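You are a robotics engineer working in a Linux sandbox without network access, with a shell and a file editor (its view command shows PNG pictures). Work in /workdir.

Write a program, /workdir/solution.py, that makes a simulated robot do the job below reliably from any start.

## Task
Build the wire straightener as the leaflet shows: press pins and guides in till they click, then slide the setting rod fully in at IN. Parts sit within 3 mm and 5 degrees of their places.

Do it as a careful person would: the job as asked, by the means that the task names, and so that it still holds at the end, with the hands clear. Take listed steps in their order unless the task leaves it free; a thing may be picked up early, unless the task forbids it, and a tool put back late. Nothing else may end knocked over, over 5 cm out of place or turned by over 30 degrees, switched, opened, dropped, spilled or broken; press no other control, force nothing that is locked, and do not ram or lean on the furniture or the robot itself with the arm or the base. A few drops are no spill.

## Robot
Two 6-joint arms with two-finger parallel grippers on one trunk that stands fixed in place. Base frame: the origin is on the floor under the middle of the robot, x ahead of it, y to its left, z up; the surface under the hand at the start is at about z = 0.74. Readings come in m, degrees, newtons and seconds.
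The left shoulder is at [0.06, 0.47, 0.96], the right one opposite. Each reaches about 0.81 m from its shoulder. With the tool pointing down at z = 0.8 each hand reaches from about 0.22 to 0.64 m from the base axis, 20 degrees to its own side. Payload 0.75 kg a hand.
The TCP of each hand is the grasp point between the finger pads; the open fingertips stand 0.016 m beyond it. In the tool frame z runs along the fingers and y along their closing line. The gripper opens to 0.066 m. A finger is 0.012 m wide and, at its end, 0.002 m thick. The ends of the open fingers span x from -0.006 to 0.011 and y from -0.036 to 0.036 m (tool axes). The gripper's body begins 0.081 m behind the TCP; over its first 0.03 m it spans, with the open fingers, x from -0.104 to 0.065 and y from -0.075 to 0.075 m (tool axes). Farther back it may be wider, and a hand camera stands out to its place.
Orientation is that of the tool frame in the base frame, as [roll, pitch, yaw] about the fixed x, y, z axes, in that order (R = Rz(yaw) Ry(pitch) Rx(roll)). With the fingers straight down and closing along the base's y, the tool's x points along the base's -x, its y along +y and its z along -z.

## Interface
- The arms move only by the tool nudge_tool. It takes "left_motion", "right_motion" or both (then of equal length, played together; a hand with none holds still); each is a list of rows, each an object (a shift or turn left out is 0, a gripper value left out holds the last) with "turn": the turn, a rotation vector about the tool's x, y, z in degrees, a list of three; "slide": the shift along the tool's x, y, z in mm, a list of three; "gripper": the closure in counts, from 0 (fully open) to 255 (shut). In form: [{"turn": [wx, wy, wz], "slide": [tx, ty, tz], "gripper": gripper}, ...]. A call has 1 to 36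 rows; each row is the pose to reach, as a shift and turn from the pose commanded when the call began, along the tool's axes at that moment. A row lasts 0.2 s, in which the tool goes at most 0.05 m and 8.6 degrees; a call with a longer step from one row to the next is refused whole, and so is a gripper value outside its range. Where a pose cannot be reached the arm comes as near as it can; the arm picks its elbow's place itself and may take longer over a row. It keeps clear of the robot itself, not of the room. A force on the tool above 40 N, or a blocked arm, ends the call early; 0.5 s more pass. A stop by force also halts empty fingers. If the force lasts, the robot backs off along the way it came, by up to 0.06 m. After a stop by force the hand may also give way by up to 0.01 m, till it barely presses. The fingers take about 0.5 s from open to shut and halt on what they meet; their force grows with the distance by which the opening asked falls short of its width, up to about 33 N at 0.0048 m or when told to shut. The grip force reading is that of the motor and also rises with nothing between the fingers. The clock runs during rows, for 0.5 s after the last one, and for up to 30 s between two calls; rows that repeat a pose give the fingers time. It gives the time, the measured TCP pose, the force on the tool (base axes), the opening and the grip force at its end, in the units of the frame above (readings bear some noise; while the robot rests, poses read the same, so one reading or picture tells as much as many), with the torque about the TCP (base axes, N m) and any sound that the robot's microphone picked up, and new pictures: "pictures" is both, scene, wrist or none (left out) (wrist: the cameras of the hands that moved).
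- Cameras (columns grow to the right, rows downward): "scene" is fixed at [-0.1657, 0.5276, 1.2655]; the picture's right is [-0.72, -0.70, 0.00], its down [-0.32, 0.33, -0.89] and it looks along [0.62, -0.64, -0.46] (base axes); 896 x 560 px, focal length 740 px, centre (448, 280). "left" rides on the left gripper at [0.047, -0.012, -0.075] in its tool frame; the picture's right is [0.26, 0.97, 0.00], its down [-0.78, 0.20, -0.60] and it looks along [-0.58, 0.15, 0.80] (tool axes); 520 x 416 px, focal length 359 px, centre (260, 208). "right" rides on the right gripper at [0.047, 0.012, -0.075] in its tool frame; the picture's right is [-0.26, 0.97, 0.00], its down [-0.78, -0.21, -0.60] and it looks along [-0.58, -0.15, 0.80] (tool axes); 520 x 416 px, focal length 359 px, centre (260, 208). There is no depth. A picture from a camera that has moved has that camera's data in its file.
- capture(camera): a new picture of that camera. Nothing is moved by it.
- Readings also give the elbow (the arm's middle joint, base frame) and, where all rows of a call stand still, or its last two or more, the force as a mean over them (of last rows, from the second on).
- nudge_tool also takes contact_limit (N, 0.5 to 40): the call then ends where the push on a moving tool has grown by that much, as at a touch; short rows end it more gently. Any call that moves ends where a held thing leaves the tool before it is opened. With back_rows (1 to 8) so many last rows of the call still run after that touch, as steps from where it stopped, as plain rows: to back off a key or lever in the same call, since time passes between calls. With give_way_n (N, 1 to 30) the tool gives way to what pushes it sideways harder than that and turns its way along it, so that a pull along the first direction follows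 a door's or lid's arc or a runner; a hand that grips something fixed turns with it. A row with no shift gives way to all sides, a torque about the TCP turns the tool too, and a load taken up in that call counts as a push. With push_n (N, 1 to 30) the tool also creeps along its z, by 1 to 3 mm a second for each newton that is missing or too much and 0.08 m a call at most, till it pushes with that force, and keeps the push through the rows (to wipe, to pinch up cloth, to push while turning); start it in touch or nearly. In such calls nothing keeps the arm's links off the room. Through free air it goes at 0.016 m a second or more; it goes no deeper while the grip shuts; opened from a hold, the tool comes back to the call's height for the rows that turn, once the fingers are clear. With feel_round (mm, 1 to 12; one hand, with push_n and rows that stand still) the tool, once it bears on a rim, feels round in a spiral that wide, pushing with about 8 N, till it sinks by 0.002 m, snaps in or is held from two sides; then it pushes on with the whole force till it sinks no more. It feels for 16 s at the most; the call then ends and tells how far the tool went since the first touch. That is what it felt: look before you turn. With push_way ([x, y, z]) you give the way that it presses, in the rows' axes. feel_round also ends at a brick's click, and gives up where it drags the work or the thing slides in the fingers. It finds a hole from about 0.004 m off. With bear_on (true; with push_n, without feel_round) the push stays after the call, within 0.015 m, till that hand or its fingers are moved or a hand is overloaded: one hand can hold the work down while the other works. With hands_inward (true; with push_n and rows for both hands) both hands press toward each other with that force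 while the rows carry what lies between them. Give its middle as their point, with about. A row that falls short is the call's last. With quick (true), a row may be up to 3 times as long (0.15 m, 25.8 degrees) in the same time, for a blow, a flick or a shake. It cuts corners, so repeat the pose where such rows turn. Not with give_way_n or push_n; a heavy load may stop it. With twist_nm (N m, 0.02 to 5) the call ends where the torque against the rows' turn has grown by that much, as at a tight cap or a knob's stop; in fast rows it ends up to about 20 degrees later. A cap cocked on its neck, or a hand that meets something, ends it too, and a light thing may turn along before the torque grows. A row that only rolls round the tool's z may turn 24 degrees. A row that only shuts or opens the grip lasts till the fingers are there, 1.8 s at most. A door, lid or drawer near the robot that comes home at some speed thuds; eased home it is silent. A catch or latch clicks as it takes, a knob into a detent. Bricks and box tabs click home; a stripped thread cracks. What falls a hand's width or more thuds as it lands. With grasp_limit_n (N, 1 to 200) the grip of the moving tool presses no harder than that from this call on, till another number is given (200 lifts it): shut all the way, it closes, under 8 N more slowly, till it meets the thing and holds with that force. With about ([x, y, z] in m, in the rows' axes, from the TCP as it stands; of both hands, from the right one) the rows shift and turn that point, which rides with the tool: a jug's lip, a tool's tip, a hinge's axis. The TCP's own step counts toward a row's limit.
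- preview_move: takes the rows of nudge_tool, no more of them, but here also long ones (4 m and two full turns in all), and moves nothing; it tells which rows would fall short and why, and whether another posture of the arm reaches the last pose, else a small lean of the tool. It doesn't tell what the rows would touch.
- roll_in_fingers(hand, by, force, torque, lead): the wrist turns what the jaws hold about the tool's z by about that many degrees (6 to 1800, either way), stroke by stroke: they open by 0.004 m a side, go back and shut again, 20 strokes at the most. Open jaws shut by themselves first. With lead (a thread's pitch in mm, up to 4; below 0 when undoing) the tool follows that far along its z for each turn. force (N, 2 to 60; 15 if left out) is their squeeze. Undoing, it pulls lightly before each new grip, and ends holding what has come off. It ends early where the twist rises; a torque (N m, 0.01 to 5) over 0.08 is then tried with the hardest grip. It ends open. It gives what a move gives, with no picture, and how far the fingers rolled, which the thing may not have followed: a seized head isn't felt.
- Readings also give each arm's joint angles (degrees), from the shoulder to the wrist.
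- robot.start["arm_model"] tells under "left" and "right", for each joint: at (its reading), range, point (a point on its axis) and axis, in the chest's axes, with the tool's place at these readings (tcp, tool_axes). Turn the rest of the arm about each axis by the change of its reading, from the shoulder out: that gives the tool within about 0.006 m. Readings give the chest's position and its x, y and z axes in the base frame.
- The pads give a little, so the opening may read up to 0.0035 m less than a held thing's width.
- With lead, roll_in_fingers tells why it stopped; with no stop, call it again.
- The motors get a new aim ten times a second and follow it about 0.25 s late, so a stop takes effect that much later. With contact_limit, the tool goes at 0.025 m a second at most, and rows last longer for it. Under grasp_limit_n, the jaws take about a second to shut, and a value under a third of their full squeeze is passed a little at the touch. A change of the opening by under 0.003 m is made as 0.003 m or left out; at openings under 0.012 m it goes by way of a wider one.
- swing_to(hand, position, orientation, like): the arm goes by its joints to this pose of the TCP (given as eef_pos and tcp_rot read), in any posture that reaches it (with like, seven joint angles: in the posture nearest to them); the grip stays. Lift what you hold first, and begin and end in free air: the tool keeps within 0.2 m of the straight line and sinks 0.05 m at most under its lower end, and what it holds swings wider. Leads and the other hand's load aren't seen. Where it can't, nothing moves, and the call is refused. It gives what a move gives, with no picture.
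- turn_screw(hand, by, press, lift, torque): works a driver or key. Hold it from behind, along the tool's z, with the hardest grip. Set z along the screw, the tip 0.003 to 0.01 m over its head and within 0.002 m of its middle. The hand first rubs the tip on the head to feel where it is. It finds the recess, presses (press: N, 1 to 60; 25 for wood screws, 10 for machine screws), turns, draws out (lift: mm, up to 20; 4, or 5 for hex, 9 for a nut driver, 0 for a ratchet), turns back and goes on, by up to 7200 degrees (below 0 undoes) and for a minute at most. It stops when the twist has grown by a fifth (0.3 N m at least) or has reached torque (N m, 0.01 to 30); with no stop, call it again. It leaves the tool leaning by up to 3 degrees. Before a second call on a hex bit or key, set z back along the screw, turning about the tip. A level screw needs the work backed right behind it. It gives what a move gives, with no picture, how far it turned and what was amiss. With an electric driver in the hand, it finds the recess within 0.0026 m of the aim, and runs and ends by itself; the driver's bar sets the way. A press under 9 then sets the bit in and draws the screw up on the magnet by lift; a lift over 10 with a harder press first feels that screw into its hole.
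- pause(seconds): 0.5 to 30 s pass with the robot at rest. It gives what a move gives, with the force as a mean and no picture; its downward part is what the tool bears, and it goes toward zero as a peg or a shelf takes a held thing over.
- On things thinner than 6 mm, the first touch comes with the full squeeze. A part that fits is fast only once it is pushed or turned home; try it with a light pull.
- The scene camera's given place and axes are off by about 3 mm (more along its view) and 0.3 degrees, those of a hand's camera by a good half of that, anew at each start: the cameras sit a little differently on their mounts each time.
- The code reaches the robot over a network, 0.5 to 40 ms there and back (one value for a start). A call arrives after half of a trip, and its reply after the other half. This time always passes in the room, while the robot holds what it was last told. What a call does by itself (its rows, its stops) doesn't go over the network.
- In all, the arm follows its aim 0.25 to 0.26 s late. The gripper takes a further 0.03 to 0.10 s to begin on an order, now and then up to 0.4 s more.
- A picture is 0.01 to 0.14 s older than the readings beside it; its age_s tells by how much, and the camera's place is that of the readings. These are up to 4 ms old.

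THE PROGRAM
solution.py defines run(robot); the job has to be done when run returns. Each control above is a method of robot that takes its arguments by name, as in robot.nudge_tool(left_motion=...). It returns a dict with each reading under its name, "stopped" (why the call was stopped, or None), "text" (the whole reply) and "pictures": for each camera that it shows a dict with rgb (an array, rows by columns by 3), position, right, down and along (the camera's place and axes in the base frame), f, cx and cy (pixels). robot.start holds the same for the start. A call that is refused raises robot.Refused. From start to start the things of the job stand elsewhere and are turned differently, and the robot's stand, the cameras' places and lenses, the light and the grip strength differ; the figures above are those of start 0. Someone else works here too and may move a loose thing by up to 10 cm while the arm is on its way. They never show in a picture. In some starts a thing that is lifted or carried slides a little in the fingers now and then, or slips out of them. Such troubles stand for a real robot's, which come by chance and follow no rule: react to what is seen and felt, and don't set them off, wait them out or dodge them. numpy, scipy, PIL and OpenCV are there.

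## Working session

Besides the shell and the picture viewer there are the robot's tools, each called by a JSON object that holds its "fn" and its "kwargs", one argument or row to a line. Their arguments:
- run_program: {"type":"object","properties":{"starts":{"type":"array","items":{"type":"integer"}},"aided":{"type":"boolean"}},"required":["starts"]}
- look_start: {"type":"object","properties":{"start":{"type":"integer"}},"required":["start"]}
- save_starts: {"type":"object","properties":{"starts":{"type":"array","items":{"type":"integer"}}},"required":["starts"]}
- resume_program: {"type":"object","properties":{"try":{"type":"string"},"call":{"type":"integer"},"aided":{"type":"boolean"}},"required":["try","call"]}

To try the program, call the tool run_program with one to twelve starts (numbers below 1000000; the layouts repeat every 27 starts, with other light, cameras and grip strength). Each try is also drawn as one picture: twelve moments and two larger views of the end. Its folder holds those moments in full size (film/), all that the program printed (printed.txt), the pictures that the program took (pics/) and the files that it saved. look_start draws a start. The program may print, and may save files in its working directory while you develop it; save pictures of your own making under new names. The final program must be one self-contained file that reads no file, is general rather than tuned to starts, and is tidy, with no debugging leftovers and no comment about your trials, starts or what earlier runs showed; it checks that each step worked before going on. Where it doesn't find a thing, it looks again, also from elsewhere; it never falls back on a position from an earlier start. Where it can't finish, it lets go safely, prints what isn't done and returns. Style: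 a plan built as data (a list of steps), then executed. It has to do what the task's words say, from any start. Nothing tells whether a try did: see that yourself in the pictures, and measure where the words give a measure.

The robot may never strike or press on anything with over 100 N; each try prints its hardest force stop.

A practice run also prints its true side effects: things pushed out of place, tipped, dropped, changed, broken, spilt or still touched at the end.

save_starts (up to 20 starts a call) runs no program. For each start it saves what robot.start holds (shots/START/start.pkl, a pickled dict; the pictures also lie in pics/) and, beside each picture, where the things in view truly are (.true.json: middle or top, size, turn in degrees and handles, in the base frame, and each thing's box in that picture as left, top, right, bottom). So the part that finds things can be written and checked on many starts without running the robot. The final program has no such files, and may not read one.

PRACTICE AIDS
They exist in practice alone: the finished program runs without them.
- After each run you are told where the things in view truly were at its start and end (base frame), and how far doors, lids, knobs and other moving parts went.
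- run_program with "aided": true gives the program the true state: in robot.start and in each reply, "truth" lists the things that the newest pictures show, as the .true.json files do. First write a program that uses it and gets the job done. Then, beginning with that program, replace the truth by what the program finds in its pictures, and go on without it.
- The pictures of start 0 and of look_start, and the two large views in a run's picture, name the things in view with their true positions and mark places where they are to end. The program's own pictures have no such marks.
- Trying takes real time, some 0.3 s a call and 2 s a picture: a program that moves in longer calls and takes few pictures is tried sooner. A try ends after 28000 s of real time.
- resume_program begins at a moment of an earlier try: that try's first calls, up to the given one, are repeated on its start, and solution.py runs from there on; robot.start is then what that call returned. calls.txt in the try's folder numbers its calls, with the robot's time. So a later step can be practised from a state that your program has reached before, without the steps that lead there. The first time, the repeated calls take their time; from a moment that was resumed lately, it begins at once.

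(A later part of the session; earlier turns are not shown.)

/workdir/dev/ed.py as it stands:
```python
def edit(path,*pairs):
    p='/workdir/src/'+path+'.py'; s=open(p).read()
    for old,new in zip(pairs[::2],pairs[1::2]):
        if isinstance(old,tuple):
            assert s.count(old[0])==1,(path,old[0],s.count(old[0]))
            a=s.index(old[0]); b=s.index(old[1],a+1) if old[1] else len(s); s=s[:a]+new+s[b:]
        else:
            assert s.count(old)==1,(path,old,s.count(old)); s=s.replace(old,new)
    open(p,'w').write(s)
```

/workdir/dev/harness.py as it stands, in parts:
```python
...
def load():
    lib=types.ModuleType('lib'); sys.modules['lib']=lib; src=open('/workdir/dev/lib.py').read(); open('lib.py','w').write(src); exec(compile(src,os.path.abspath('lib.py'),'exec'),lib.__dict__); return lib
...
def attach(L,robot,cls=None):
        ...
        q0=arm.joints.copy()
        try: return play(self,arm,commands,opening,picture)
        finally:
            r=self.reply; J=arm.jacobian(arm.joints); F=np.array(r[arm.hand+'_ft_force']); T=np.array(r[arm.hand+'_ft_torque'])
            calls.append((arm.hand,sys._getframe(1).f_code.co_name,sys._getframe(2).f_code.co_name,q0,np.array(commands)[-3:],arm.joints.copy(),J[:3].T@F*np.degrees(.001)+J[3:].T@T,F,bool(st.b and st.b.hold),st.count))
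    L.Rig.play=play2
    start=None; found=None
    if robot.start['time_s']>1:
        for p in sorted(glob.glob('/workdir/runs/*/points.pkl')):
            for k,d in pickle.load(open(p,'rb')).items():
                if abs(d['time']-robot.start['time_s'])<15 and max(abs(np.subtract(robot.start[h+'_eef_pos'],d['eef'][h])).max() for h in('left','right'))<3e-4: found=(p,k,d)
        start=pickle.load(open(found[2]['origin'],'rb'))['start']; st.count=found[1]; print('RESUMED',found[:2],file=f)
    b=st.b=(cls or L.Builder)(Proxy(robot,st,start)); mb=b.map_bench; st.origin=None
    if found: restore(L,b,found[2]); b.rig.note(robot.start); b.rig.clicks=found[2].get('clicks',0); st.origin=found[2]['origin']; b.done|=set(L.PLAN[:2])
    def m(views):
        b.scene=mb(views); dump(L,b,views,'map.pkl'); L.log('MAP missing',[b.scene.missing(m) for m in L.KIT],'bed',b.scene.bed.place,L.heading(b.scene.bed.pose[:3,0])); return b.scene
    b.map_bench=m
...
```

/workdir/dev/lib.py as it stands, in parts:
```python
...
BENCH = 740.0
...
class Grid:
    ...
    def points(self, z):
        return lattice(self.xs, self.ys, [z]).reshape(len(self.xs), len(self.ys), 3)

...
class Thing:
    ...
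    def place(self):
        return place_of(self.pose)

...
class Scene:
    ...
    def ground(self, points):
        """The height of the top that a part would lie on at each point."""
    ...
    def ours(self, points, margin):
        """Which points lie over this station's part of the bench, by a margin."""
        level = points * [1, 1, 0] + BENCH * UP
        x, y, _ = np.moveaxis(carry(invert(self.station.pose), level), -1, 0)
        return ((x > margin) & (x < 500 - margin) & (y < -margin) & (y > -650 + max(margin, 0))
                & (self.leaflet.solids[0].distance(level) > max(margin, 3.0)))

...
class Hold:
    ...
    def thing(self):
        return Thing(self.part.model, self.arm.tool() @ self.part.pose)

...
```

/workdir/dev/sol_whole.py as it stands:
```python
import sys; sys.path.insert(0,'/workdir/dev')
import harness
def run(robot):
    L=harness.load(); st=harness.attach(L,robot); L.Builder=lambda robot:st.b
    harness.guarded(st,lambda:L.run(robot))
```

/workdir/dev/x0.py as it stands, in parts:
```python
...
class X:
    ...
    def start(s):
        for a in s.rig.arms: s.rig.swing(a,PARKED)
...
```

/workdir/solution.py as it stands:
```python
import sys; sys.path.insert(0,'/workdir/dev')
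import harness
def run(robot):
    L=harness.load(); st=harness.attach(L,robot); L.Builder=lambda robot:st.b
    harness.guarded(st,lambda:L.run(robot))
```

```bash
cd /workdir && cat src/m_work.py
```

```text
# ------------------------------------------------------------------ handling parts

STILL, SLID = (1.5, 0.6, 2, 0.6, 0.6, 0.6), (4, 0.8, 4, 1.5, 14, 1.5)   # spreads of a part in the fingers


@dataclass
class Hold:
    """A part in a hand."""
    arm: Arm
    part: Thing         # in the tool's frame
    width: float
    seat: Seat = None   # the seat that it has entered

    @property
    def thing(self):
        return Thing(self.part.model, self.arm.tool() @ self.part.pose)

    @property
    def shape(self):
        return Shape(carry(self.part.pose, self.part.model.shape.points), self.part.solids)

    def tool_for(self, pose):
        return pose @ invert(self.part.pose)

    def foot(self, pose):
        """The point of the tool frame that is the middle of the part's underside at a pose."""
        heights = carry(pose, self.part.model.shape.points)[:, Z]
        return self.shape.points[heights < heights.min() + 0.5].mean(0)


def squared(approach, held):
    """Where a part ends up in the fingers: as nominal along and about the closing line, else where it lay."""
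    offset = untwist(invert(approach) @ invert(held) @ shift(*PAD))
    return shift(offset[0], 0.0, offset[2]) @ turn(Y, offset[4]) @ shift(*-PAD) @ held


class Handler(Explorer):
    """Picks parts up and puts them down."""

    def __init__(self, robot):
        super().__init__(robot)
        self.hold = None
        self.aimed = []   # the arm with the tool pose that it last went for

    @cached_property
    def planner(self):
        return Planner(self.arms, self.scene)

    def obstacles(self, arm):
        return super().obstacles(arm) + (self.hold.thing.solids if self.hold and self.hold.arm is not arm else [])

    def opening_for(self, arm, tool, width, *without):
        """The opening that leaves as much room outside the fingers as between them and the part."""
        obstacles = self.scene.near(place_of(tool), 150.0, *without)
        extras = np.arange(4.0, 17.0, 2.0)
        gaps = [arm.gaps(moved(tool, 3.0 * UP)[None], width + extra, obstacles)[0] for extra in extras]
        return width + extras[np.argmax(np.minimum(extras / 2, gaps) + 0.01 * extras)]

    def standoff(self, arm, tool):
        """A posture a little way back from a tool pose, from where its camera sees the place."""
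        poses = moved(tool @ shift(z=np.array([-40, -32, -25, -10, 0, 0])), np.outer([0, 8, 14, 28, 30, 20], UP))
        q = arm.joints_for(poses)
        room = np.minimum(arm.gaps(poses, arm.opening, self.obstacles(arm)), 6.0)
        return q[np.argmax(np.where(arm.can_take(q), room, NO) - 0.5 * np.arange(len(q)))]

    def refit(self, thing, view):
        """Corrects a loose part's pose from a close picture; strikes it off the map if it is not there."""
        others = self.scene.near(thing.place, 120.0, thing)
        found = fit_part(thing.model, thing.pose, [view], (2, 2, 0.6, 1.5, 1.5, 4), others, draws=400)
        log('  refit', thing.model.name, place_of(found.pose) - thing.place, '%.2f %d' % (found.support, found.count))  #DBG
        show('refit', [view], thing.model, found.pose, others)  #DBG
        if found.support < self.scene.proof(thing.model) - 0.05:
            self.scene.forget(thing)
            raise Missing(thing.place, view)
        before, thing.pose = thing.pose, found.pose
        if angle_between(before[:3, Z], found.pose[:3, Z]) > 25:
            raise Setback("the %s lies otherwise than thought" % thing.model.name)

    def grasp(self, move, locate):
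        """Shuts the fingers on a part after a close look at it; gives the hold."""
        arm, thing = move.arm, move.thing
        self.aimed = [(arm, thing.pose @ move.approach)]
        self.park(self.other(arm))
        self.rig.grip(arm, min(OPEN, move.width + 24.0))
        locate(thing, self.view_from(arm, self.standoff(arm, thing.pose @ move.approach)))
        tool = thing.pose @ move.approach
        askew = abs((move.approach @ move.held)[Y, Y]) < 0.99
        opening = self.opening_for(arm, tool, move.width + 4.0 * askew, thing)
        self.rig.grip(arm, opening)
        self.rig.track(arm, tool @ shift(z=np.array([-24.0, -12.0, 0.0])))
        tolerance = np.array([1.5, 0.25 * (opening - move.width), 1.5])
        miss = self.rig.settle(arm, tool, PAD, tolerance)
        if (abs(miss) >= tolerance).any():
            self.rig.relax(arm)   # a finger may rest on something, and slip off it as it shuts
        if length(miss) > 4.5:
            raise Setback("the fingers do not get to the %s" % thing.model.name)
        self.rig.grip(arm, 0.0)
        log('  gripped %.1f of %.1f from %.1f' % (arm.opening, move.width, opening), miss)  #DBG
        if not -3.0 < arm.opening - move.width < 1.0:
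            raise Setback("the fingers missed the %s" % thing.model.name)
        return Hold(arm, Thing(thing.model, squared(move.approach @ invert(tool) @ arm.tool(), move.held)), move.width)

    def pick(self, move):
        self.hold = self.grasp(move, self.refit)
        self.scene.forget(move.thing)
        self.scene.lenience = 0.0
        self.lift()

    def lift(self):
        arm = self.hold.arm
        self.gauge([self.look(arm, self.rig.glide(arm, moved(arm.tool(), LIFT * UP), picture=True, rests=1))])

    def gauge(self, views, others=(), spread=STILL):
        """Measures how the part sits in the fingers."""
        hold, tool = self.hold, self.hold.arm.tool()
        if hold.arm.opening < 5.0:
            self.hold = None
            raise Missing(hold.thing.place, views[0])
        model, pose = hold.part.model, hold.thing.pose
        found = still = fit(model, pose, views, spread, others, tool, 800)
        pad = tool @ shift(*PAD)
        for angles, draws in (([0.0], 1500), ([-75.0, -50.0, -25.0, 25.0, 50.0, 75.0], 500)):
            for turned in pad @ turn(Y, angles) @ invert(pad) @ pose:
                slid = fit(model, turned, views, SLID, others, tool, draws)
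                least = max(found.merit, still.merit + 0.06 * length(place_of(slid.pose - pose)))
                if slid.count > 24 and slid.support > still.support + 0.12 and slid.merit > least:
                    found = slid
            if found.support > 0.45 or still.count < 24:
                break
        log('  gauge', untwist(shift(*-PAD) @ invert(tool) @ found.pose @ invert(hold.part.pose) @ shift(*PAD)), '%.2f %.2f %d' % (still.support, found.support, found.count))  #DBG
        show('gauge', views, hold.part.model, found.pose, others)  #DBG
        if found.support > (0.45 if found is still else 0.55):
            hold.part.pose = invert(tool) @ found.pose

    def face(self, way, lift=LIFT):
        """Of the frames that leave the part in hand the same, chooses the best for going a way."""
        hold = self.hold
        turned = self.planner.delivery(hold.arm, hold.part, hold.width, way, lift)
        if turned is None:
            raise Setback("the %s has slid in the fingers" % hold.part.model.name)
        hold.part.pose = hold.part.pose @ invert(turned)
        self.aimed = [(hold.arm, hold.tool_for(way[0][0]))]

    def carry_over(self, pose, height):
        """Takes the part in hand to some height over a pose, and gives a picture from there."""
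        hold = self.hold
        return self.view_from(hold.arm, hold.arm.joints_for(moved(hold.tool_for(pose), height * UP)), hold.shape)

    def put_down(self, stop):
        hold, arm = self.hold, self.hold.arm
        self.face([(stop,)])
        self.gauge([self.carry_over(stop, LIFT)])
        tool, foot = hold.tool_for(stop), hold.foot(stop)
        goal = carry(tool, foot[None])[0]
        self.rig.track(arm, moved(tool, np.outer([14, 3], UP)))
        self.rig.sink(arm, foot, goal[Z] - 2.0)
        thing = Thing(hold.part.model, moved(stop, (arm.point(foot) - goal) * [1, 1, 0]))
        thing.pose = moved(thing.pose, -self.scene.clearance(thing) * UP)
        self.refit(thing, self.release(thing))

    def release(self, thing):
        """Leaves the part in hand, puts it on the map as the given thing, and gives a picture of it."""
        hold, self.hold = self.hold, None
        opening = self.opening_for(hold.arm, hold.arm.tool(), hold.width)
        if hold.seat:
            self.scene.fitted[hold.seat] = thing
        else:
            self.scene.loose.append(thing)
        return self.let_go(hold.arm, opening)

    def let_go(self, arm, opening):
        """Opens the fingers, draws them back and gives a picture from there."""
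        self.rig.relax(arm)
        self.rig.grip(arm, opening)
        return self.look(arm, self.draw_back(arm, picture=True, rests=1))

    def draw_back(self, arm, **options):
        tool = arm.tool()
        self.rig.glide(arm, moved(tool @ shift(z=-8.0), 8.0 * UP), 0.15)
        return self.rig.follow(arm, self.standoff(arm, moved(tool, 10.0 * UP))[None], pace=0.3, **options)

    def come_clear(self):
        """Empties the hand and takes it out from among the parts."""
        hold, arm = self.hold, self.rig.working
        if hold and hold.seat:
            self.release(hold.thing)
        elif hold:
            with suppress(Setback):
                self.park(self.other(hold.arm))
            if hold.thing.place[Z] < BENCH + 60.0:
                with suppress(Setback):
                    self.lift()
            if self.hold:
                self.put_down(self.planner.any_stop(hold.arm, hold.part, hold.width))
        elif arm.point(PAD)[Z] < BENCH + 55.0:
            with suppress(Setback):
                self.let_go(arm, min(OPEN, arm.opening + 7.0))


# ------------------------------------------------------------------ fitting parts into the bed

BED_STILL, BED_PUSHED = (1.5, 1.5, 1.0, 0.3, 0.3, 0.5), (6, 6, 1.0, 0.3, 0.3, 3)
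IN_SEAT, BY_SEAT = (0.4, 0.4, 1.5, 1.5, 1.5, 1), (3, 3, 4, 6, 6, 6)
GENTLY, FIRMLY = (2, 5, 8), (4, 8, 12, 16, 20, 23, 26)   # newtons
TIP = np.array([[0.0, 0.0, -ROD_TIP]])
WEDGED = 3.5   # a rod that slants by more degrees has left the rollers' grooves


class Fitter(Handler):
    """Sets parts into the bed and checks them."""

    def __init__(self, robot):
        super().__init__(robot)
        self.presses = Counter()   # how often each part has been pressed
        self.clicked = set()       # the parts that were heard to go home

    def screens(self, *without):
        """What may hide things in the bed from a camera."""
        return self.scene.near(self.scene.bed.place, 200.0, *without) + (self.hold.thing.solids if self.hold else [])

    def sight_bed(self, view, pushed=False):
        """The bed's pose as a camera sees it."""
        scene, whole, others = self.scene, self.scene.assembly(), self.screens(*self.scene.firm())
        found = fit(whole, scene.bed.pose, [view], BED_STILL, others, draws=400)
        if pushed and found.support < 0.6:
            farther = fit(whole, scene.bed.pose, [view], BED_PUSHED, others, draws=1500)
            found = farther if farther.support > found.support + 0.05 else found
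        log('  bed', untwist(invert(scene.bed.pose) @ found.pose), '%.2f %d' % (found.support, found.count))  #DBG
        show('bed', [view], whole, found.pose, others)  #DBG
        if found.support < 0.42:
            raise Setback("the bed is not where it was")
        return found.pose

    def follow_bed(self, view):
        """Like `sight_bed`, and brings the map up to date."""
        bed = self.sight_bed(view, pushed=True)
        self.scene.move_bed(bed)
        return bed

    def anchor(self, view):
        """Follows the bed in a picture, and gives that with its camera moved to agree with the map."""
        bed = self.follow_bed(view)
        return view.shifted(self.scene.bed.pose @ invert(bed))

    def anchored(self, views):
        """Those pictures that show the bed, with their cameras moved to agree with the map."""
        shifted = []
        for view in views:
            with suppress(Setback):
                shifted.append(view.shifted(self.scene.bed.pose @ invert(self.sight_bed(view))))
        return shifted

    def measure(self, seat, views):
        """Looks in anchored pictures for a seat's part, along its way in."""
        thing, home = self.scene.fitted[seat], self.scene.bed.pose @ seat.pose
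        heights = (invert(home) @ thing.pose)[Z, 3] + np.arange(-9.0, 9.1, 3.0)
        found = max((fit_part(seat.model, home @ shift(z=height), views, IN_SEAT, self.screens(thing), home, 60)
                     for height in np.unique(heights.clip(0.0, seat.depth))), key=lambda found: found.merit)
        log('  CHECK', seat.model.name, np.array(seat.stance(invert(self.scene.bed.pose) @ found.pose)), '%.2f %d' % (found.support, found.count), len(views))  #DBG
        show('check', views, seat.model, found.pose, self.screens(thing))  #DBG
        return found

    def astray(self, seat, views, pose):
        """Looks in anchored pictures for a seat's part about a pose, and leaning in or on the seat's mouth."""
        model, others = seat.model, self.screens(self.scene.fitted[seat])
        fits = [fit(model, pose, views, BY_SEAT, others, draws=1200)]
        if model is not ROD:
            tilt, lean, flip = combinations(np.arange(8, 81, 14), np.arange(0, 360, 30), model.ends)
            sole = shift(z=model.shape.points[:, Z].min())
            poses = (self.scene.bed.pose @ seat.pose @ shift(z=seat.depth) @ sole
                     @ turn(Z, lean) @ turn(Y, tilt) @ turn(Z, -lean) @ invert(sole) @ turn(X, flip))
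            offsets = lattice(*[np.arange(-8.0, 8.1, 2.0)] * 2, np.arange(-min(seat.depth, 16.0), 5.0, 2.0))
            scores = scan(model, poses, offsets, views, 1.5)
            fits += [fit(model, moved(poses[k], offsets[scores[k].argmax()]), views, LEANING, others, draws=300)
                     for k in np.argsort(-scores.max(1))[:8]]
        found = max(fits, key=lambda found: found.merit)
        log('  ASTRAY', np.array(seat.stance(invert(self.scene.bed.pose) @ found.pose)), '%.2f %d' % (found.support, found.count))  #DBG
        show('astray', views, model, found.pose, others)  #DBG
        return found

    def judge(self, seat, pose):
        """Notes from its measured pose whether a part is at home, stands proud in its seat, or lies loose."""
        scene, thing = self.scene, self.scene.fitted[seat]
        height, _, tilt = seat.stance(invert(scene.bed.pose) @ pose)
        if not seat.holds(invert(scene.bed.pose) @ pose):
            scene.forget(thing)
            scene.loose.append(Thing(thing.model, pose))
            return
        level = height < seat.leeway and tilt < min(9.0, 300.0 / seat.depth)
        at_home = level and (self.presses[thing] or not seat.clicks)
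        scene.put(seat, None if at_home else max(height, 0.0))
        if seat.model is ROD and tilt > WEDGED:
            thing.pose = pose

    def check(self, seat, view):
        """Judges a part that was just left in its seat, from the hand's picture and one from the side."""
        found = self.measure(seat, [self.anchor(view)] + self.anchored([self.side_view(view.arm)]))
< truncated lines 300-305 >
...n a click since there were so many; tells whether."""
        if self.rig.clicks > clicks:
            self.scene.put(seat, None)
            self.clicked.add(self.scene.fitted[seat])
        return self.rig.clicks > clicks

    def mouth(self, seat, view, bed):
        """The pose at which a part first meets its seat, going by the part beneath if a picture shows that."""
        pose = bed @ seat.pose @ shift(z=seat.depth)
        if seat.under:
            nominal, others = bed @ seat.under.pose, self.screens(self.scene.fitted[seat.under])
            lean = 4.0 if seat.under.model is BUSH else 1.0
            found = fit(seat.under.model, nominal, [view], (0.7, 0.7, 0.3, lean, lean, 0), others, draws=200)
            log('    under', untwist(invert(nominal) @ found.pose), '%.2f %d' % (found.support, found.count))  #DBG
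            show('under', [view], seat.under.model, found.pose, others)  #DBG
            if found.support > 0.6 and found.count > 20:
                return found.pose @ invert(nominal) @ pose
        return pose

    def cross_check(self, view, side):
        """Settles with a picture from the side how the part in hand is turned; gives the fit in that picture."""
        hold, tool = self.hold, self.hold.arm.tool()
        model, pose = hold.part.model, hold.thing.pose
        others = self.scene.near(hold.thing.place, 200.0)
        ends = [fit(model, pose @ turn(X, flip), [side], (1.5, 1.5, 1.5, 0.8, 2, 0.8), others, tool, 600)
                for flip in model.ends]
        merits = [found.merit - 0.25 * length(place_of(found.pose - pose)) for found in ends]
        if merits[-1] > merits[0] + 0.8:
            show('flip', [side], model, ends[-1].pose, others)  #DBG
            hold.part.pose, self.aimed = hold.part.pose @ turn(X, 180), []
            raise Setback("the guide is held upside down")
        pivot, angles = tool @ shift(*hold.part.place), np.arange(-15.0, 15.1, 3.0)
        guesses = pivot @ turn(Y, angles) @ invert(pivot) @ pose
        own = [fit(model, guess, [view], (1.5, 0.6, 2, 0.6, 0.1, 0.6), (), tool, 60) for guess in guesses]
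        seen = [fit(model, guess, [side], (1, 1, 1, 0.8, 0.1, 0.8), others, tool, 60)
                for guess in moved(guesses, place_of(ends[0].pose - pose))]
        scores = np.pad(compared(own) + compared(seen), 1, constant_values=-1.0)
        scores = np.convolve(scores, [0.25, 0.5, 0.25], "valid")
        best = np.argmax(scores - 0.004 * abs(angles) - 0.02 * (angles != 0))
        log('  cross', angles[best], (100 * scores).astype(int), place_of(seen[best].pose - own[best].pose), '%.2f %d %.2f %d' % (own[best].support, own[best].count, seen[best].support, seen[best].count))  #DBG
        show('side', [side], model, seen[best].pose, others)  #DBG
        if own[best].support > 0.45:
            hold.part.pose = invert(tool) @ own[best].pose
        return seen[best]

    def sight_entry(self, seat):
        """The tool pose that brings the part in hand to its seat's mouth, from two lines of sight."""
        hold, arm = self.hold, self.hold.arm
        view, side = self.look(arm), self.side_view(arm)
        self.gauge([view])
        part, bed = self.cross_check(view, side), self.follow_bed(view)
        sightings = [(view, hold.thing.pose, bed)]
        if part.support > 0.5 and part.count > 15:
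            with suppress(Setback):
                sightings.append((side, part.pose, self.sight_bed(side)))
        sole = shift(z=seat.model.shape.points[:, Z].min())
        ways = [place_of((self.mouth(seat, view, bed) - part) @ sole) for view, part, bed in sightings]
        way = triangulated(np.array(ways), np.array([view.eye - hold.thing.place for view, *_ in sightings]))
        log('  ENTRY', *ways, way)  #DBG
        pose = bed @ seat.pose @ shift(z=seat.depth)
        return hold.tool_for(moved(pose, place_of((hold.thing.pose - pose) @ sole) + way))

    def land(self, seat):
        """Lowers the part in hand onto its seat's mouth; gives the tool pose there, or None if it is off."""
        arm, tool = self.hold.arm, self.sight_entry(seat)
        foot = self.hold.foot(seat.pose)
        self.rig.aim(arm, tool, foot, 0.6)
        self.rig.sink(arm, foot, carry(tool, foot[None])[0, Z] - 2.6)
        way = carry(tool, foot[None])[0] - arm.point(foot)
        log('  LANDED', seat.model.name, -way, 'tilt %.0f' % angle_between(tool[:3, Z], -UP))  #DBG
        if way[Z] < -8.0:
            raise Setback("something is in the way of the %s" % seat.model.name)
        if way[Z] < 2.2:
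            tool, foot = self.sight_entry(seat), self.hold.foot(seat.pose)
            way = carry(tool, foot[None])[0] - arm.point(foot)
        return tool if way[Z] > 2.2 or length(way[:2]) < 1.5 else None

    def set_in(self, seat):
        """Lowers the part in hand into its seat, watched by the other hand, and lets go."""
        hold, arm, mouth = self.hold, self.hold.arm, seat.pose @ shift(z=seat.depth)
        self.face(self.planner.way_into(seat), seat.lift)
        view = self.carry_over(self.scene.bed.pose @ mouth, 18.0)
        self.gauge([view])
        bed, clicks = self.follow_bed(view), self.rig.clicks
        tool, last = hold.tool_for(bed @ mouth), hold.tool_for(bed @ seat.pose @ shift(z=seat.way[0]))
        sight = unit(place_of(tool @ arm.lens() - bed @ mouth))
        postures = [*arm.joints_for(np.array([moved(tool, 5.0 * UP), last])),
                    self.standoff(arm, moved(last, 10.0 * UP))]
        self.post(self.other(arm), carry(bed @ mouth @ shift(z=5.0), seat.model.core[::3]), postures,
                  lambda rays: length(np.cross(rays, sight)) * (1.0 - 0.3 * (rays[:, Z] > 0.9)))
        for _ in range(5):
            self.rig.hover(arm, tool, hold.foot(mouth))
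            self.rig.aim(arm, tool, hold.foot(mouth), 2.0)
            entry = self.land(seat)
            if entry is not None:
                sunk = self.rig.bear_down(arm, entry, hold.foot(mouth), seat.depth - seat.way[0], GENTLY)
                log('  SUNK %.1f of %.1f' % (sunk, seat.depth - seat.way[0]))  #DBG
                if sunk > seat.bite:
                    hold.seat = seat
                    pose = self.scene.bed.pose @ mouth @ shift(z=-min(sunk, seat.depth))
                    view = self.release(Thing(seat.model, pose))
                    if not self.heard_home(seat, clicks):
                        self.check(seat, view)
                    return
                tool = entry
        self.rig.hover(arm, tool, hold.foot(mouth))
        raise Setback("the %s does not go in" % seat.model.name)

    def reach_for(self, seat):
        """Brings shut fingertips near a part in its seat; gives the arm, and its pose and point of touch."""
        arm, tool, tip = self.planner.presser(seat)
        self.aimed, grip = [(arm, tool)], invert(self.scene.bed.pose) @ tool
        self.presses[self.scene.fitted[seat]] += 1
        self.park(self.other(arm))
        self.rig.grip(arm, 36.0)
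        bed = self.follow_bed(self.view_from(arm, self.standoff(arm, tool)))
        self.rig.grip(arm, 0.0)
        self.rig.glide(arm, moved(bed @ grip, 16.0 * (bed @ seat.pose)[:3, Z]), 0.2)
        return arm, bed @ grip, tip

    def press(self, seat):
        """Presses an upright part with the shut fingertips; tells whether it clicked."""
        height, clicks = self.scene.left(seat), self.rig.clicks
        arm, tool, tip = self.reach_for(seat)
        self.rig.hover(arm, tool, tip)
        self.rig.aim(arm, tool, tip, 1.0)
        self.rig.sink(arm, tip, carry(tool, tip[None])[0, Z] - height - 2.0)
        self.rig.bear_down(arm, tool, tip, height + 8.0, FIRMLY if seat.clicks else GENTLY)
        log('  PRESSED %.1f' % height, self.rig.clicks - clicks)  #DBG
        self.rig.relax(arm)
        self.rig.glide(arm, moved(arm.tool(), 25.0 * UP), 0.2)
        return self.heard_home(seat, clicks)

    def push_home(self, seat):
        """Pushes the rod home with the shut fingertips, which leaves its tip free to find the far guide."""
        left, out = self.scene.left(seat), (self.scene.bed.pose @ seat.pose)[:3, Z]
        arm, tool, tip = self.reach_for(seat)
        trim = self.rig.track(arm, moved(tool, np.outer([10, 6, 3], out)))
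        for goal in np.linspace(0.0, left + 1.5 + self.presses[self.scene.fitted[seat]], int(left / 5) + 3)[1:]:
            trim = self.rig.track(arm, [moved(tool, -goal * out)], trim)
            gone = (carry(tool, tip[None])[0] - arm.point(tip)) @ out
            log('  PUSH %.1f %.1f of %.1f' % (goal, gone, left), self.rig.reply[arm.hand + '_ft_force'] @ out)  #DBG
            if gone < goal - 6.0:
                break
        self.scene.put(seat, max(left - gone, 0.0))
        self.rig.relax(arm)
        self.rig.glide(arm, moved(arm.tool(), 12.0 * out), 0.15)
        self.draw_back(arm)
        self.rig.grip(arm, 36.0)   # any nearer, an opening finger could get under the handle
        self.check(seat, self.look(arm))

    def sight_rod(self, earlier, handle):
        """Measures the rod in hand from the side and in an earlier picture; its handle is known roughly.

        Both are given in the tool's frame.
        """
        hold, tool = self.hold, self.hold.arm.tool()
        self.gauge([self.anchor(self.side_view(hold.arm)), earlier.shifted(tool)],
                   self.scene.near(self.scene.bed.place, 200.0), (1.5, 1.5, 1.5, 1.2, 1.2, 1.2))
        off = carry(invert(hold.part.pose), handle[None])[0] * [1, 1, 0]
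        swing = np.degrees(np.cross(UP, off) / ROD_TIP) * max(0.0, 1.0 - 4.0 / (length(off) + 1e-6))
        hold.part.pose = hold.part.pose @ shift(*TIP[0]) @ twist(np.append([0, 0, 0], swing)) @ shift(*-TIP[0])
        log('  ROD', np.array(WIRE_PATH.stance(invert(self.scene.bed.pose) @ self.hold.thing.pose)), 'tip', carry(invert(self.scene.bed.pose) @ self.hold.thing.pose, TIP)[0] - [-85, 0, 7.5], 'handle', place_of(invert(self.scene.bed.pose) @ self.hold.thing.pose) - [-100, 0, 7.5], 'bed', self.scene.bed.place[:2], heading(self.scene.bed.pose[:3, X]), self.rig.reply[self.hold.arm.hand + '_ft_force'])  #DBG
        return WIRE_PATH.stance(invert(self.scene.bed.pose) @ hold.thing.pose)

    def rod_tools(self, left):
        """Tool poses that hold the rod on the wire's path at distances from home."""
        return self.hold.tool_for(self.scene.bed.pose @ WIRE_PATH.pose @ shift(z=np.array(left, float)))

    def watch_rod(self, direction):
        """Posts the other hand to look at the rod's way in from about a direction, or from its opposite."""
        arm, path = self.hold.arm, self.scene.bed.pose @ WIRE_PATH.pose
        postures = [arm.joints, *arm.joints_for(self.rod_tools(np.linspace(0, WIRE_PATH.way[-1], 4)))]
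        self.post(self.other(arm), carry(path, np.outer([0, 20, 45, 70], UP)), postures,
                  lambda rays: 3.0 * abs(rays @ unit(direction)))

    def thread(self, seat):
        """Puts the tip of the rod in hand into the first guide, then slides the rod in."""
        hold, arm = self.hold, self.hold.arm
        self.face(self.planner.way_into(seat), seat.lift)
        self.gauge([self.carry_over(self.scene.bed.pose @ seat.pose @ shift(z=seat.way[-1]), 15.0)])
        handle = hold.part.place.copy()
        for _ in range(4):
            self.watch_rod(self.scene.bed.pose[:3, Y])
            view = self.anchor(self.side_view(arm))
            self.watch_rod(np.cross(self.scene.bed.pose[:3, X], view.eye - self.scene.bed.place))
            first, trim = view.shifted(invert(arm.tool())), 0.0
            for ahead in (26, 14, 6):
                self.sight_rod(first, handle)
                trim = self.rig.track(arm, self.rod_tools([seat.depth + ahead]), trim)
            self.sight_rod(first, handle)
            self.rig.settle(arm, self.rod_tools(seat.depth + 6), carry(hold.part.pose, TIP)[0], 1.2)
            trim = self.rig.track(arm, self.rod_tools(seat.depth + np.array([1, -4, -10])), trim)
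            left, miss, _ = self.sight_rod(first, handle)
            if left < seat.depth - seat.bite and miss < 2.5:
                hold.seat = seat
                return self.slide((0.0, 10.0, 20.0), trim)
            self.rig.track(arm, self.rod_tools(seat.depth + np.array([10, 30])))
        raise Setback("the rod does not go in")

    def rod_left(self):
        """How far the rod in hand is from home, with the bed sighted anew."""
        view = self.anchor(self.side_view(self.hold.arm))  #DBG
        show('slide', [view], ROD, self.hold.thing.pose, self.scene.near(self.scene.bed.place, 200.0))  #DBG
        log('  ROD', np.array(WIRE_PATH.stance(invert(self.scene.bed.pose) @ self.hold.thing.pose)), 'tip', carry(invert(self.scene.bed.pose) @ self.hold.thing.pose, TIP)[0] - [-85, 0, 7.5], 'handle', place_of(invert(self.scene.bed.pose) @ self.hold.thing.pose) - [-100, 0, 7.5], 'bed', self.scene.bed.place[:2], heading(self.scene.bed.pose[:3, X]), self.rig.reply[self.hold.arm.hand + '_ft_force'])  #DBG
        self.follow_bed(self.side_view(self.hold.arm))  #FINAL
        return WIRE_PATH.stance(invert(self.scene.bed.pose) @ self.hold.thing.pose)[0]

    def slide(self, run_ups, trim=0.0):
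        """Slides the rod in hand between the rollers, anew where it sticks, and lets go short of the far guide."""
        hold, left, last = self.hold, self.rod_left(), WIRE_PATH.way[0]
        for run_up in run_ups:
            if run_up:
                left = min(max(left, last) + run_up, WIRE_PATH.depth - 10.0)
                trim = self.rig.track(hold.arm, self.rod_tools([left]))
            before = np.inf
            while last + 6.0 < left < before - 1.0:
                trim = self.rig.track(hold.arm, self.rod_tools(np.linspace(left, max(left - 32.0, last), 3)[1:]), trim)
                left, before = self.rod_left(), left
            if left < last + 6.0:
                break
        self.check(hold.seat, self.release(hold.thing))
        self.park(self.other(hold.arm))

    def slide_anew(self, seat, from_outside):
        """Takes the stuck rod again, draws it back a little or right out, and slides it in; tells whether it could."""
        thing, left = self.scene.fitted[seat], self.scene.left(seat)
        way = [(pose, thing) for pose, *_ in self.planner.way_into(seat)[:None if from_outside else 1]]
        move = self.planner.regrip(thing, [(thing.pose, thing)] + way, self.arms)
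        if move.worth == NO:
            return False
        hold = self.hold = self.grasp(move, self.refit)
        hold.seat, hold.part.pose = seat, invert(move.arm.tool()) @ thing.pose
        self.scene.forget(thing)
        if from_outside:
            self.rig.track(move.arm, self.rod_tools(np.linspace(left, seat.way[-1], 9)[1:]))
            hold.seat = None
            self.thread(seat)
        else:
            self.watch_rod(self.scene.bed.pose[:3, Y])
            self.slide((15.0, 25.0))
        return True
```

```bash
cd /workdir && cat src/z_run.py && sed -n 296,308p src/m_work.py
```

```text
# ------------------------------------------------------------------ the job

MOST_MOVES = 28   # for one seat, with those that mend setbacks
MOST_HAULS = 12
TROUBLES = Setback, ValueError, LookupError   # the latter two from a fit, a posture or a search with no result


@dataclass(eq=False)
class Step:
    words: str
    action: Callable   # makes one move for a seat, or for the step if it has no seats
    seats: list = ()


class Builder(Fitter):
    """Works through the steps and mends what goes wrong."""

    def __init__(self, robot):
        super().__init__(robot)
        self.done = set()        # the finished steps among those without seats
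        self.moves = Counter()   # made for each seat, each step without seats, the bed and the stuck rod
        self.tugged = set()      # the seats of pins that have drawn the bed since they were last pressed

    def prepare(self, step):
        self.survey()
        self.done.add(step)

    def make_room(self, step):
        move = self.planner.clearing()
        if move:
            self.make(move)
        else:
            self.done.add(step)

    def make(self, move):
        """Picks a part up; tells whether it is still in hand and bound for the bed."""
        log('MOVE', move.thing.model.name, move.arm.hand, move.thing.place, 'final' if move.stop is None else place_of(move.stop), 'worth %.1f' % move.worth, 'tilt %.0f' % angle_between((move.thing.pose @ move.approach)[:3, Z], -UP), 't %.0f' % self.rig.reply['time_s'])  #DBG
        self.pick(move)
        if move.stop is not None:
            self.put_down(move.stop)
        return move.stop is None

    def fetch(self, seat):
        """Makes one move toward a seat; tells whether its part is in hand now."""
        may_haul = seat.model in (GUIDE, ROD) and self.moves[BED] < MOST_HAULS
        if may_haul and self.planner.awkward(seat, self.scene.bed.pose):
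            stretch = self.planner.haul()
            if stretch:
                self.haul(*stretch)
                return False
        return self.make(self.planner.plan(seat))

    def haul(self, move, beds):
        """Draws the bed over the bench by a part that stands in it."""
        log('HAUL', move.thing.model.name, move.arm.hand, self.scene.bed.place, heading(self.scene.bed.pose[:3, X]), '->', place_of(beds[-1]), heading(beds[-1, :3, X]), 'worth %.1f' % move.worth, 'tilt %.0f' % angle_between((move.thing.pose @ move.approach)[:3, Z], -UP))  #DBG
        self.moves[BED] += 1
        arm = self.grasp(move, lambda thing, view: self.follow_bed(view)).arm
        grip = invert(self.scene.bed.pose) @ arm.tool()
        self.tugged = {PINS[0], PINS[-1]}
        came = self.rig.drag(arm, beds @ grip, PAD)
        self.scene.move_bed(arm.tool() @ invert(grip))
        self.let_go(arm, self.opening_for(arm, arm.tool(), move.width, move.thing))
        if not came:
            raise Setback("the bed does not follow the hand")
        self.find_bed()
        log('  hauled', self.scene.bed.place, heading(self.scene.bed.pose[:3, X]))  #DBG

    def stand_in(self, seat):
        """One move for an upright part; one that will not be pressed home is taken out again."""
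        thing = self.scene.fitted.get(seat)
        if thing is None:
            if self.fetch(seat):
                self.set_in(seat)
                self.park(self.other(self.rig.working))
        elif self.presses[thing] >= 3:
            self.scene.forget(thing)
            self.scene.loose.append(thing)
        elif not self.press(seat):
            raise Setback("the %s was not heard to go home" % seat.model.name)

    def confirm(self, step):
        """Presses the tugged pins again, and others too while fewer clicks have held than there are pins and guides."""
        fitted = self.scene.fitted
        seats = [seat for seat in GUIDES[::-1] + PINS if seat in fitted]
        short = self.rig.clicks < len(seats)
        due = [seat for seat in seats if seat in self.tugged or (short and self.moves[step, seat] < 2)]
        if due:
            seat = min(due, key=lambda seat: self.moves[step, seat] + 2 * (fitted[seat] in self.clicked))
            self.moves[step, seat] += 1
            self.tugged.discard(seat)
            self.press(seat)
        else:
            self.done.add(step)

    def slide_in(self, seat):
        """One move for the rod."""
        scene, into_bed = self.scene, invert(self.scene.bed.pose)
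        for thing in scene.loose:
            if thing.model is ROD and seat.holds(into_bed @ thing.pose):
                scene.forget(thing)
                scene.fitted[seat] = thing
        if seat not in scene.fitted:
            if self.fetch(seat):
                self.thread(seat)
            return
        left, _, tilt = seat.stance(into_bed @ scene.fitted[seat].pose)
        stuck = tilt > WEDGED or left > seat.way[1] or self.presses[scene.fitted[seat]] >= 3
        self.moves[ROD] += stuck
        if not (stuck and self.slide_anew(seat, tilt > WEDGED or self.moves[ROD] % 2 == 0)):
            self.push_home(seat)

    def find_bed(self):
        """Looks for the bed from several sides, and all over the bench if need be; gives close pictures of it."""
        scene, before = self.scene, self.scene.bed.place
        views = self.pictures_of(before, 3)
        if not scene.refind_bed(views) and not scene.refind_bed(self.tour(scene.middle)):
            raise Setback("the bed is not to be seen")
        return self.pictures_of(scene.bed.place, 3) if length(scene.bed.place - before) > 30.0 else views

    def audit(self, views, goal):
        """Checks what stands in the bed, unless its click has held, and whether a part has fallen into the goal."""
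        scene, views = self.scene, self.anchored(views)
        held = self.rig.clicks >= sum(seat.clicks for seat in scene.seated)
        certain, guess = scene.seated & set(PINS + GUIDES * held), None
        if isinstance(goal, Seat) and goal not in scene.fitted and goal.model is not ROD:
            guess = scene.fitted[goal] = Thing(goal.model, scene.bed.pose @ goal.pose @ shift(z=goal.way[0]))
        for seat, thing in reversed(list(scene.fitted.items())):
            if seat in certain or any(top.under is seat for top in scene.fitted):
                continue
            found = self.measure(seat, views)
            if views and found.support < 0.55 and (thing is not guess or seat.model is GUIDE):
                astray, least = self.astray(seat, views, found.pose), 0.48 if seat.model is ROD else 0.6
                found = astray if astray.support > max(least, 1.1 * found.support) and astray.count > 60 else found
            if found.support > (0.62 if thing is guess else 0.48) and found.count > 25:
                scene.loose = [other for other in scene.loose
                               if other.model is not seat.model or length(other.place - place_of(found.pose)) > 12.0]
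                self.judge(seat, found.pose)
            elif found.count > 40 or seat not in scene.seated:
                scene.forget(thing)

    def review(self, views, *area):
        """Brings the map of the loose parts up to date; tells whether none is lost."""
        scene = self.scene
        scene.weed(views)
        if scene.missing(ROD):
            scene.stand = scene.find_block(STAND, views, BENCH) or scene.stand
            scene.find_rod(views)
        Search(scene, views, *area).run()
        log('REVIEW missing', [scene.missing(model) for model in KIT], 'bed', scene.bed.place, heading(scene.bed.pose[:3, X]))  #DBG
        lost = any(map(scene.missing, KIT))
        scene.lenience = min(scene.lenience + 0.03 * lost, 0.12)
        return not lost

    def recover(self, setback, goal):
        """Comes clear after a setback and looks about, farther afield if something is lost."""
        scene, missing = self.scene, isinstance(setback, Missing)
        place, *views = setback.args if missing else [self.rig.working.point(PAD)]
        self.planner.shunned += [] if missing else self.aimed
        self.aimed = []
        self.come_clear()
        if not any(map(parked, self.arms)):
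            self.park_both()
        close = self.find_bed()
        self.audit(close, goal)
        views += close + (self.pictures_of(place, 3) if length((place - scene.bed.place)[:2]) > 70.0 else [])
        if not self.review(views, place, 140.0, 0.7):
            self.review(views + self.tour(scene.middle), scene.middle, 400.0)

    def pending(self, plan):
        """What is left of the steps: a seat that is begun comes first, then the far before the near."""
        def rank(seat):
            return (seat not in self.scene.fitted, -(self.scene.bed.pose @ seat.pose)[X, 3]) if self.scene else ()

        done = self.done | (self.scene.seated if self.scene else set())
        return [(step, goal) for step in plan for goal in sorted(step.seats, key=rank) or [step] if goal not in done]

    def execute(self, plan):
        """Works through the steps, going back to any that has come undone."""
        setback = None
        while self.pending(plan):
            step, goal = self.pending(plan)[0]
            self.moves[goal] += 1
            if self.moves[goal] > (MOST_MOVES if self.scene else 3):
                break
            try:
                if setback and self.scene:
                    self.recover(setback, goal)
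                else:
                    CHECKPOINT(self, goal)  #DBG
                    step.action(self, goal)
                setback = None
            except TROUBLES as trouble:
                log('SETBACK', type(trouble).__name__, trouble.args[0])  #DBG
                setback = trouble

    def withdraw(self):
        """Leaves both hands empty and clear."""
        for _ in range(3):
            with suppress(*TROUBLES):
                if self.scene:
                    self.come_clear()
                return self.park_both()


PLAN = [Step("map the bench", Builder.prepare),
        Step("move parts away that the work would hem in", Builder.make_room),
        Step("set the five bushes into the bed", Builder.stand_in, BUSHES),
        Step("put a roller on each bush", Builder.stand_in, ROLLERS),
        Step("press the five axle pins in till they click", Builder.stand_in, PINS),
        Step("press the two wire guides in till they click", Builder.stand_in, GUIDES),
        Step("make sure that all pins and guides have clicked", Builder.confirm),
        Step("slide the setting rod fully in at IN", Builder.slide_in, [WIRE_PATH]),
        Step("make sure that the rod has lifted no pin or guide", Builder.confirm)]


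def run(robot):
    builder = Builder(robot)
    builder.execute(PLAN)
    builder.withdraw()
    left = Counter(step for step, _ in builder.pending(PLAN))
    for step, count in left.items():
        print("Not done: %s%s." % (step.words, " (%d left)" % count if len(step.seats) > 1 else ""))
    if not left:
        print("The wire straightener is built; %d of its %d pins and guides were heard to click."
              % (builder.rig.clicks, len(PINS + GUIDES)))

    def check(self, seat, view):
        """Judges a part that was just left in its seat, from the hand's picture and one from the side."""
        found = self.measure(seat, [self.anchor(view)] + self.anchored([self.side_view(view.arm)]))
        if found.support < 0.5 or seat.stance(invert(self.scene.bed.pose) @ found.pose)[1] > 2.5:
            raise Missing(place_of(found.pose), view)
        self.judge(seat, found.pose)

    def heard_home(self, seat, clicks):
        """Notes that a part is at home if there has been a click since there were so many; tells whether."""
        if self.rig.clicks > clicks:
            self.scene.put(seat, None)
            self.clicked.add(self.scene.fitted[seat])
```

```bash
cd /workdir && ls runs | tail -20 && cat dev/build.py && diff -r old/v25/src src 2>/dev/null | head -200; ls old/v25
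```

```text
026_start1034
026_start1039
026_start1042
026_start1043
026_start1047
026_start1049
026_start1051
026_start1052
027_start1055
027_start1056
027_start1060
027_start1068
027_start1069
027_start1070
027_start1071
027_start1073
027_start1075
027_start1077
028_start1069
029_start1070
import glob,sys
def source(final=False):
    s=''.join(open(f).read() for f in sorted(glob.glob('/workdir/src/*.py'))).rstrip()+'\n'
    s=''.join(l for l in s.splitlines(True) if not l.rstrip().endswith('#DBG' if final else '#FINAL'))
    return s.replace('  #FINAL','')
if __name__=='__main__':
    open('/workdir/dev/lib.py','w').write(source())
    if 'final' in sys.argv: open('/workdir/solution.py','w').write(source(True))
a_geometry.py
b_arm.py
c_view.py
d_calib.py
e_models.py
f_motion.py
g_survey.py
h_find.py
i_grips.py
k_eyes.py
m_work.py
z_run.py
```

```bash
cd /workdir && mkdir -p old/v26 && cp src/* old/v26/ && awk 'length>120 && !/#DBG/ {print FILENAME": "FNR}' src/*.py; ls runs/028_start1069 runs/029_start1070; cat runs/028_start1069/printed.txt | tail -8; tail -3 runs/028_start1069/calls.txt; tail -3 runs/029_start1070/calls.txt; python - <<'E'
import pickle
for r,c in(('027_start1069',1178),('027_start1070',485)):
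    P=pickle.load(open('/workdir/runs/%s/points.pkl'%r,'rb'))
    ks=sorted(P,key=lambda k:abs(k-c))[:3]
    for k in ks: print(r,k,P[k]['time'],P[k]['eef'],P[k]['origin'])
E
sed -n 1176,1181p runs/027_start1069/calls.txt | cut -c1-400; sed -n 483,488p runs/027_start1070/calls.txt | cut -c1-400
```

```text
src/i_grips.py: 211
runs/028_start1069:
calls.txt
film
film.png
lib.py
log.txt
ov
pics
printed.txt
solution.py

runs/029_start1070:
calls.txt
film
film.png
lib.py
log.txt
ov
printed.txt
solution.py
  File "solution.py", line 4, in run
    L=harness.load(); st=harness.attach(L,robot); L.Builder=lambda robot:st.b
                         ~~~~~~~~~~~~~~^^^^^^^^^
  File "/workdir/dev/harness.py", line 55, in attach
    start=pickle.load(open(found[2]['origin'],'rb'))['start']; st.count=found[1]; print('RESUMED',found[:2],file=f)
                           ~~~~~^^^
TypeError: 'NoneType' object is not subscriptable
1176 1845.5 s nudge_tool
1177 1850.8 s nudge_tool
1178 1853.7 s nudge_tool
483 922.5 s swing_to
484 924.3 s nudge_tool
485 927.9 s nudge_tool
027_start1069 1178 1853.7 {'left': [0.5447, 0.1612, 0.8876], 'right': [0.3659, -0.4264, 1.0159]} /workdir/dbg/starts/1798326469_54612477.pkl
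027_start1069 1210 1913.2 {'left': [0.5497, 0.1569, 0.892], 'right': [0.3677, -0.4281, 1.0154]} /workdir/dbg/starts/1798326469_54612477.pkl
027_start1069 1116 1749.9 {'left': [0.3649, 0.4289, 1.0169], 'right': [0.5523, -0.0405, 0.8258]} /workdir/dbg/starts/1798326469_54612477.pkl
027_start1070 485 927.9 {'left': [0.3663, 0.4267, 1.0171], 'right': [0.3691, -0.4243, 1.0159]} /workdir/dbg/starts/1798326469_10504668.pkl
027_start1070 513 1022.7 {'left': [0.3669, 0.4285, 1.0174], 'right': [0.3682, -0.4253, 1.0165]} /workdir/dbg/starts/1798326469_10504668.pkl
027_start1070 540 1110.4 {'left': [0.3671, 0.4283, 1.018], 'right': [0.369, -0.4267, 1.0167]} /workdir/dbg/starts/1798326469_10504668.pkl
1176 1845.5 s nudge_tool
1177 1850.8 s nudge_tool
1178 1853.7 s nudge_tool
1179 1855.1 s nudge_tool
1180 1859.6 s nudge_tool
1181 1860.7 s nudge_tool
483 922.5 s swing_to
484 924.3 s nudge_tool
485 927.9 s nudge_tool
486 935.6 s nudge_tool
487 941.4 s nudge_tool
488 944.5 s nudge_tool
```

```bash
cd /workdir && ls runs/028_start1069/pics | tail -5; ls runs/028_start1069/film; ls runs/027_start1069/pics | wc -l;  ls runs/028_start1069/pics | wc -l; cat runs/028_start1069/printed.txt | head -20; sed -n 205,215p src/i_grips.py; diff <(head -1178 runs/027_start1069/calls.txt) runs/028_start1069/calls.txt | head
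```

```text
1244_left.json
1244_left.png
00_0s.png
01_49s.png
02_127s.png
03_179s.png
04_282s.png
05_436s.png
06_669s.png
07_868s.png
08_1072s.png
09_1257s.png
10_1554s.png
11_1854s.png
568
2
Traceback (most recent call last):
  File "solution.py", line 4, in run
    L=harness.load(); st=harness.attach(L,robot); L.Builder=lambda robot:st.b
                         ~~~~~~~~~~~~~~^^^^^^^^^
  File "/workdir/dev/harness.py", line 55, in attach
    start=pickle.load(open(found[2]['origin'],'rb'))['start']; st.count=found[1]; print('RESUMED',found[:2],file=f)
                           ~~~~~^^^
TypeError: 'NoneType' object is not subscriptable

    def picks(self, thing):
        """For each arm, the options on a loose part; a guide also squares itself in fingers that come askew."""
        clearance = self.scene.clearance(thing)
        thing.pose = moved(levelled(thing.model, thing.pose), -clearance * (abs(clearance) < 2.5) * UP)
        way = [(thing.pose, thing)]
        if self.margin > 0 and self.scene.ground(thing.place[None])[0] == BENCH and not self.scene.ours(thing.place, 45):
            way += [(pose, thing, self.scene.station) for pose in moved(thing.pose, SPARE_ROOM)]
        picks = {arm: self.options(arm, thing.model, way) for arm in self.arms}
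        if thing.model is GUIDE and self.least == NO:
            for (arm, (worth, local)), skew in product(picks.items(), SKEWS[1:]):
```

View /workdir/runs/028_start1069/film.png

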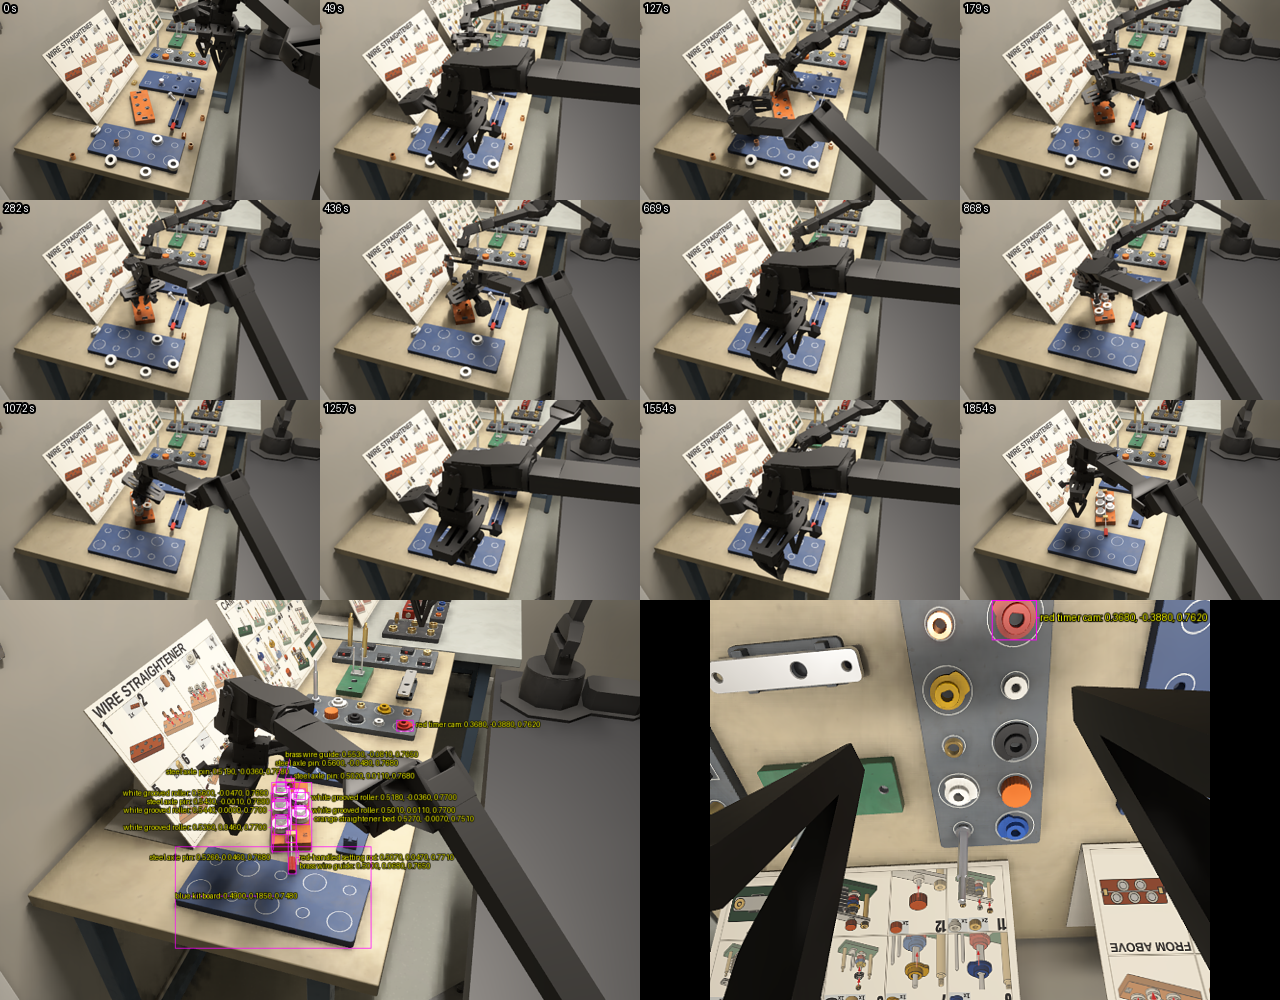

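```bash
cd /workdir && python - <<'E'
s=open('dev/harness.py').read()
old=s[s.index("        for p in sorted(glob.glob('/workdir/runs/*/points.pkl')):"):s.index("        start=pickle.load(open(found[2]['origin']")]
new="""        best=1e9; print('START',robot.start['time_s'],[robot.start[h+'_eef_pos'] for h in('left','right')],file=f,flush=True)
        for p in sorted(glob.glob('/workdir/runs/027*/points.pkl')+glob.glob('/workdir/runs/03*/points.pkl')):
            for k,d in pickle.load(open(p,'rb')).items():
                e=abs(d['time']-robot.start['time_s'])/5e3+max(abs(np.subtract(robot.start[h+'_eef_pos'],d['eef'][h])).max() for h in('left','right'))
                if e<best: best,found=e,(p,k,d)
        print('MATCH',best,file=f,flush=True)
"""
open('dev/harness.py','w').write(s.replace(old,new))
E
cd dev && python - <<'E'
from ed import edit
edit('i_grips',"""        if self.margin > 0 and self.scene.ground(thing.place[None])[0] == BENCH and not self.scene.ours(thing.place, 45):
""","""        on_bench = self.scene.ground(thing.place[None])[0] == BENCH
        if self.margin > 0 and on_bench and not self.scene.ours(thing.place, 45):
""")
E
cd .. && python dev/build.py && cp dev/sol_whole.py solution.py
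```

```text
(no output)
```

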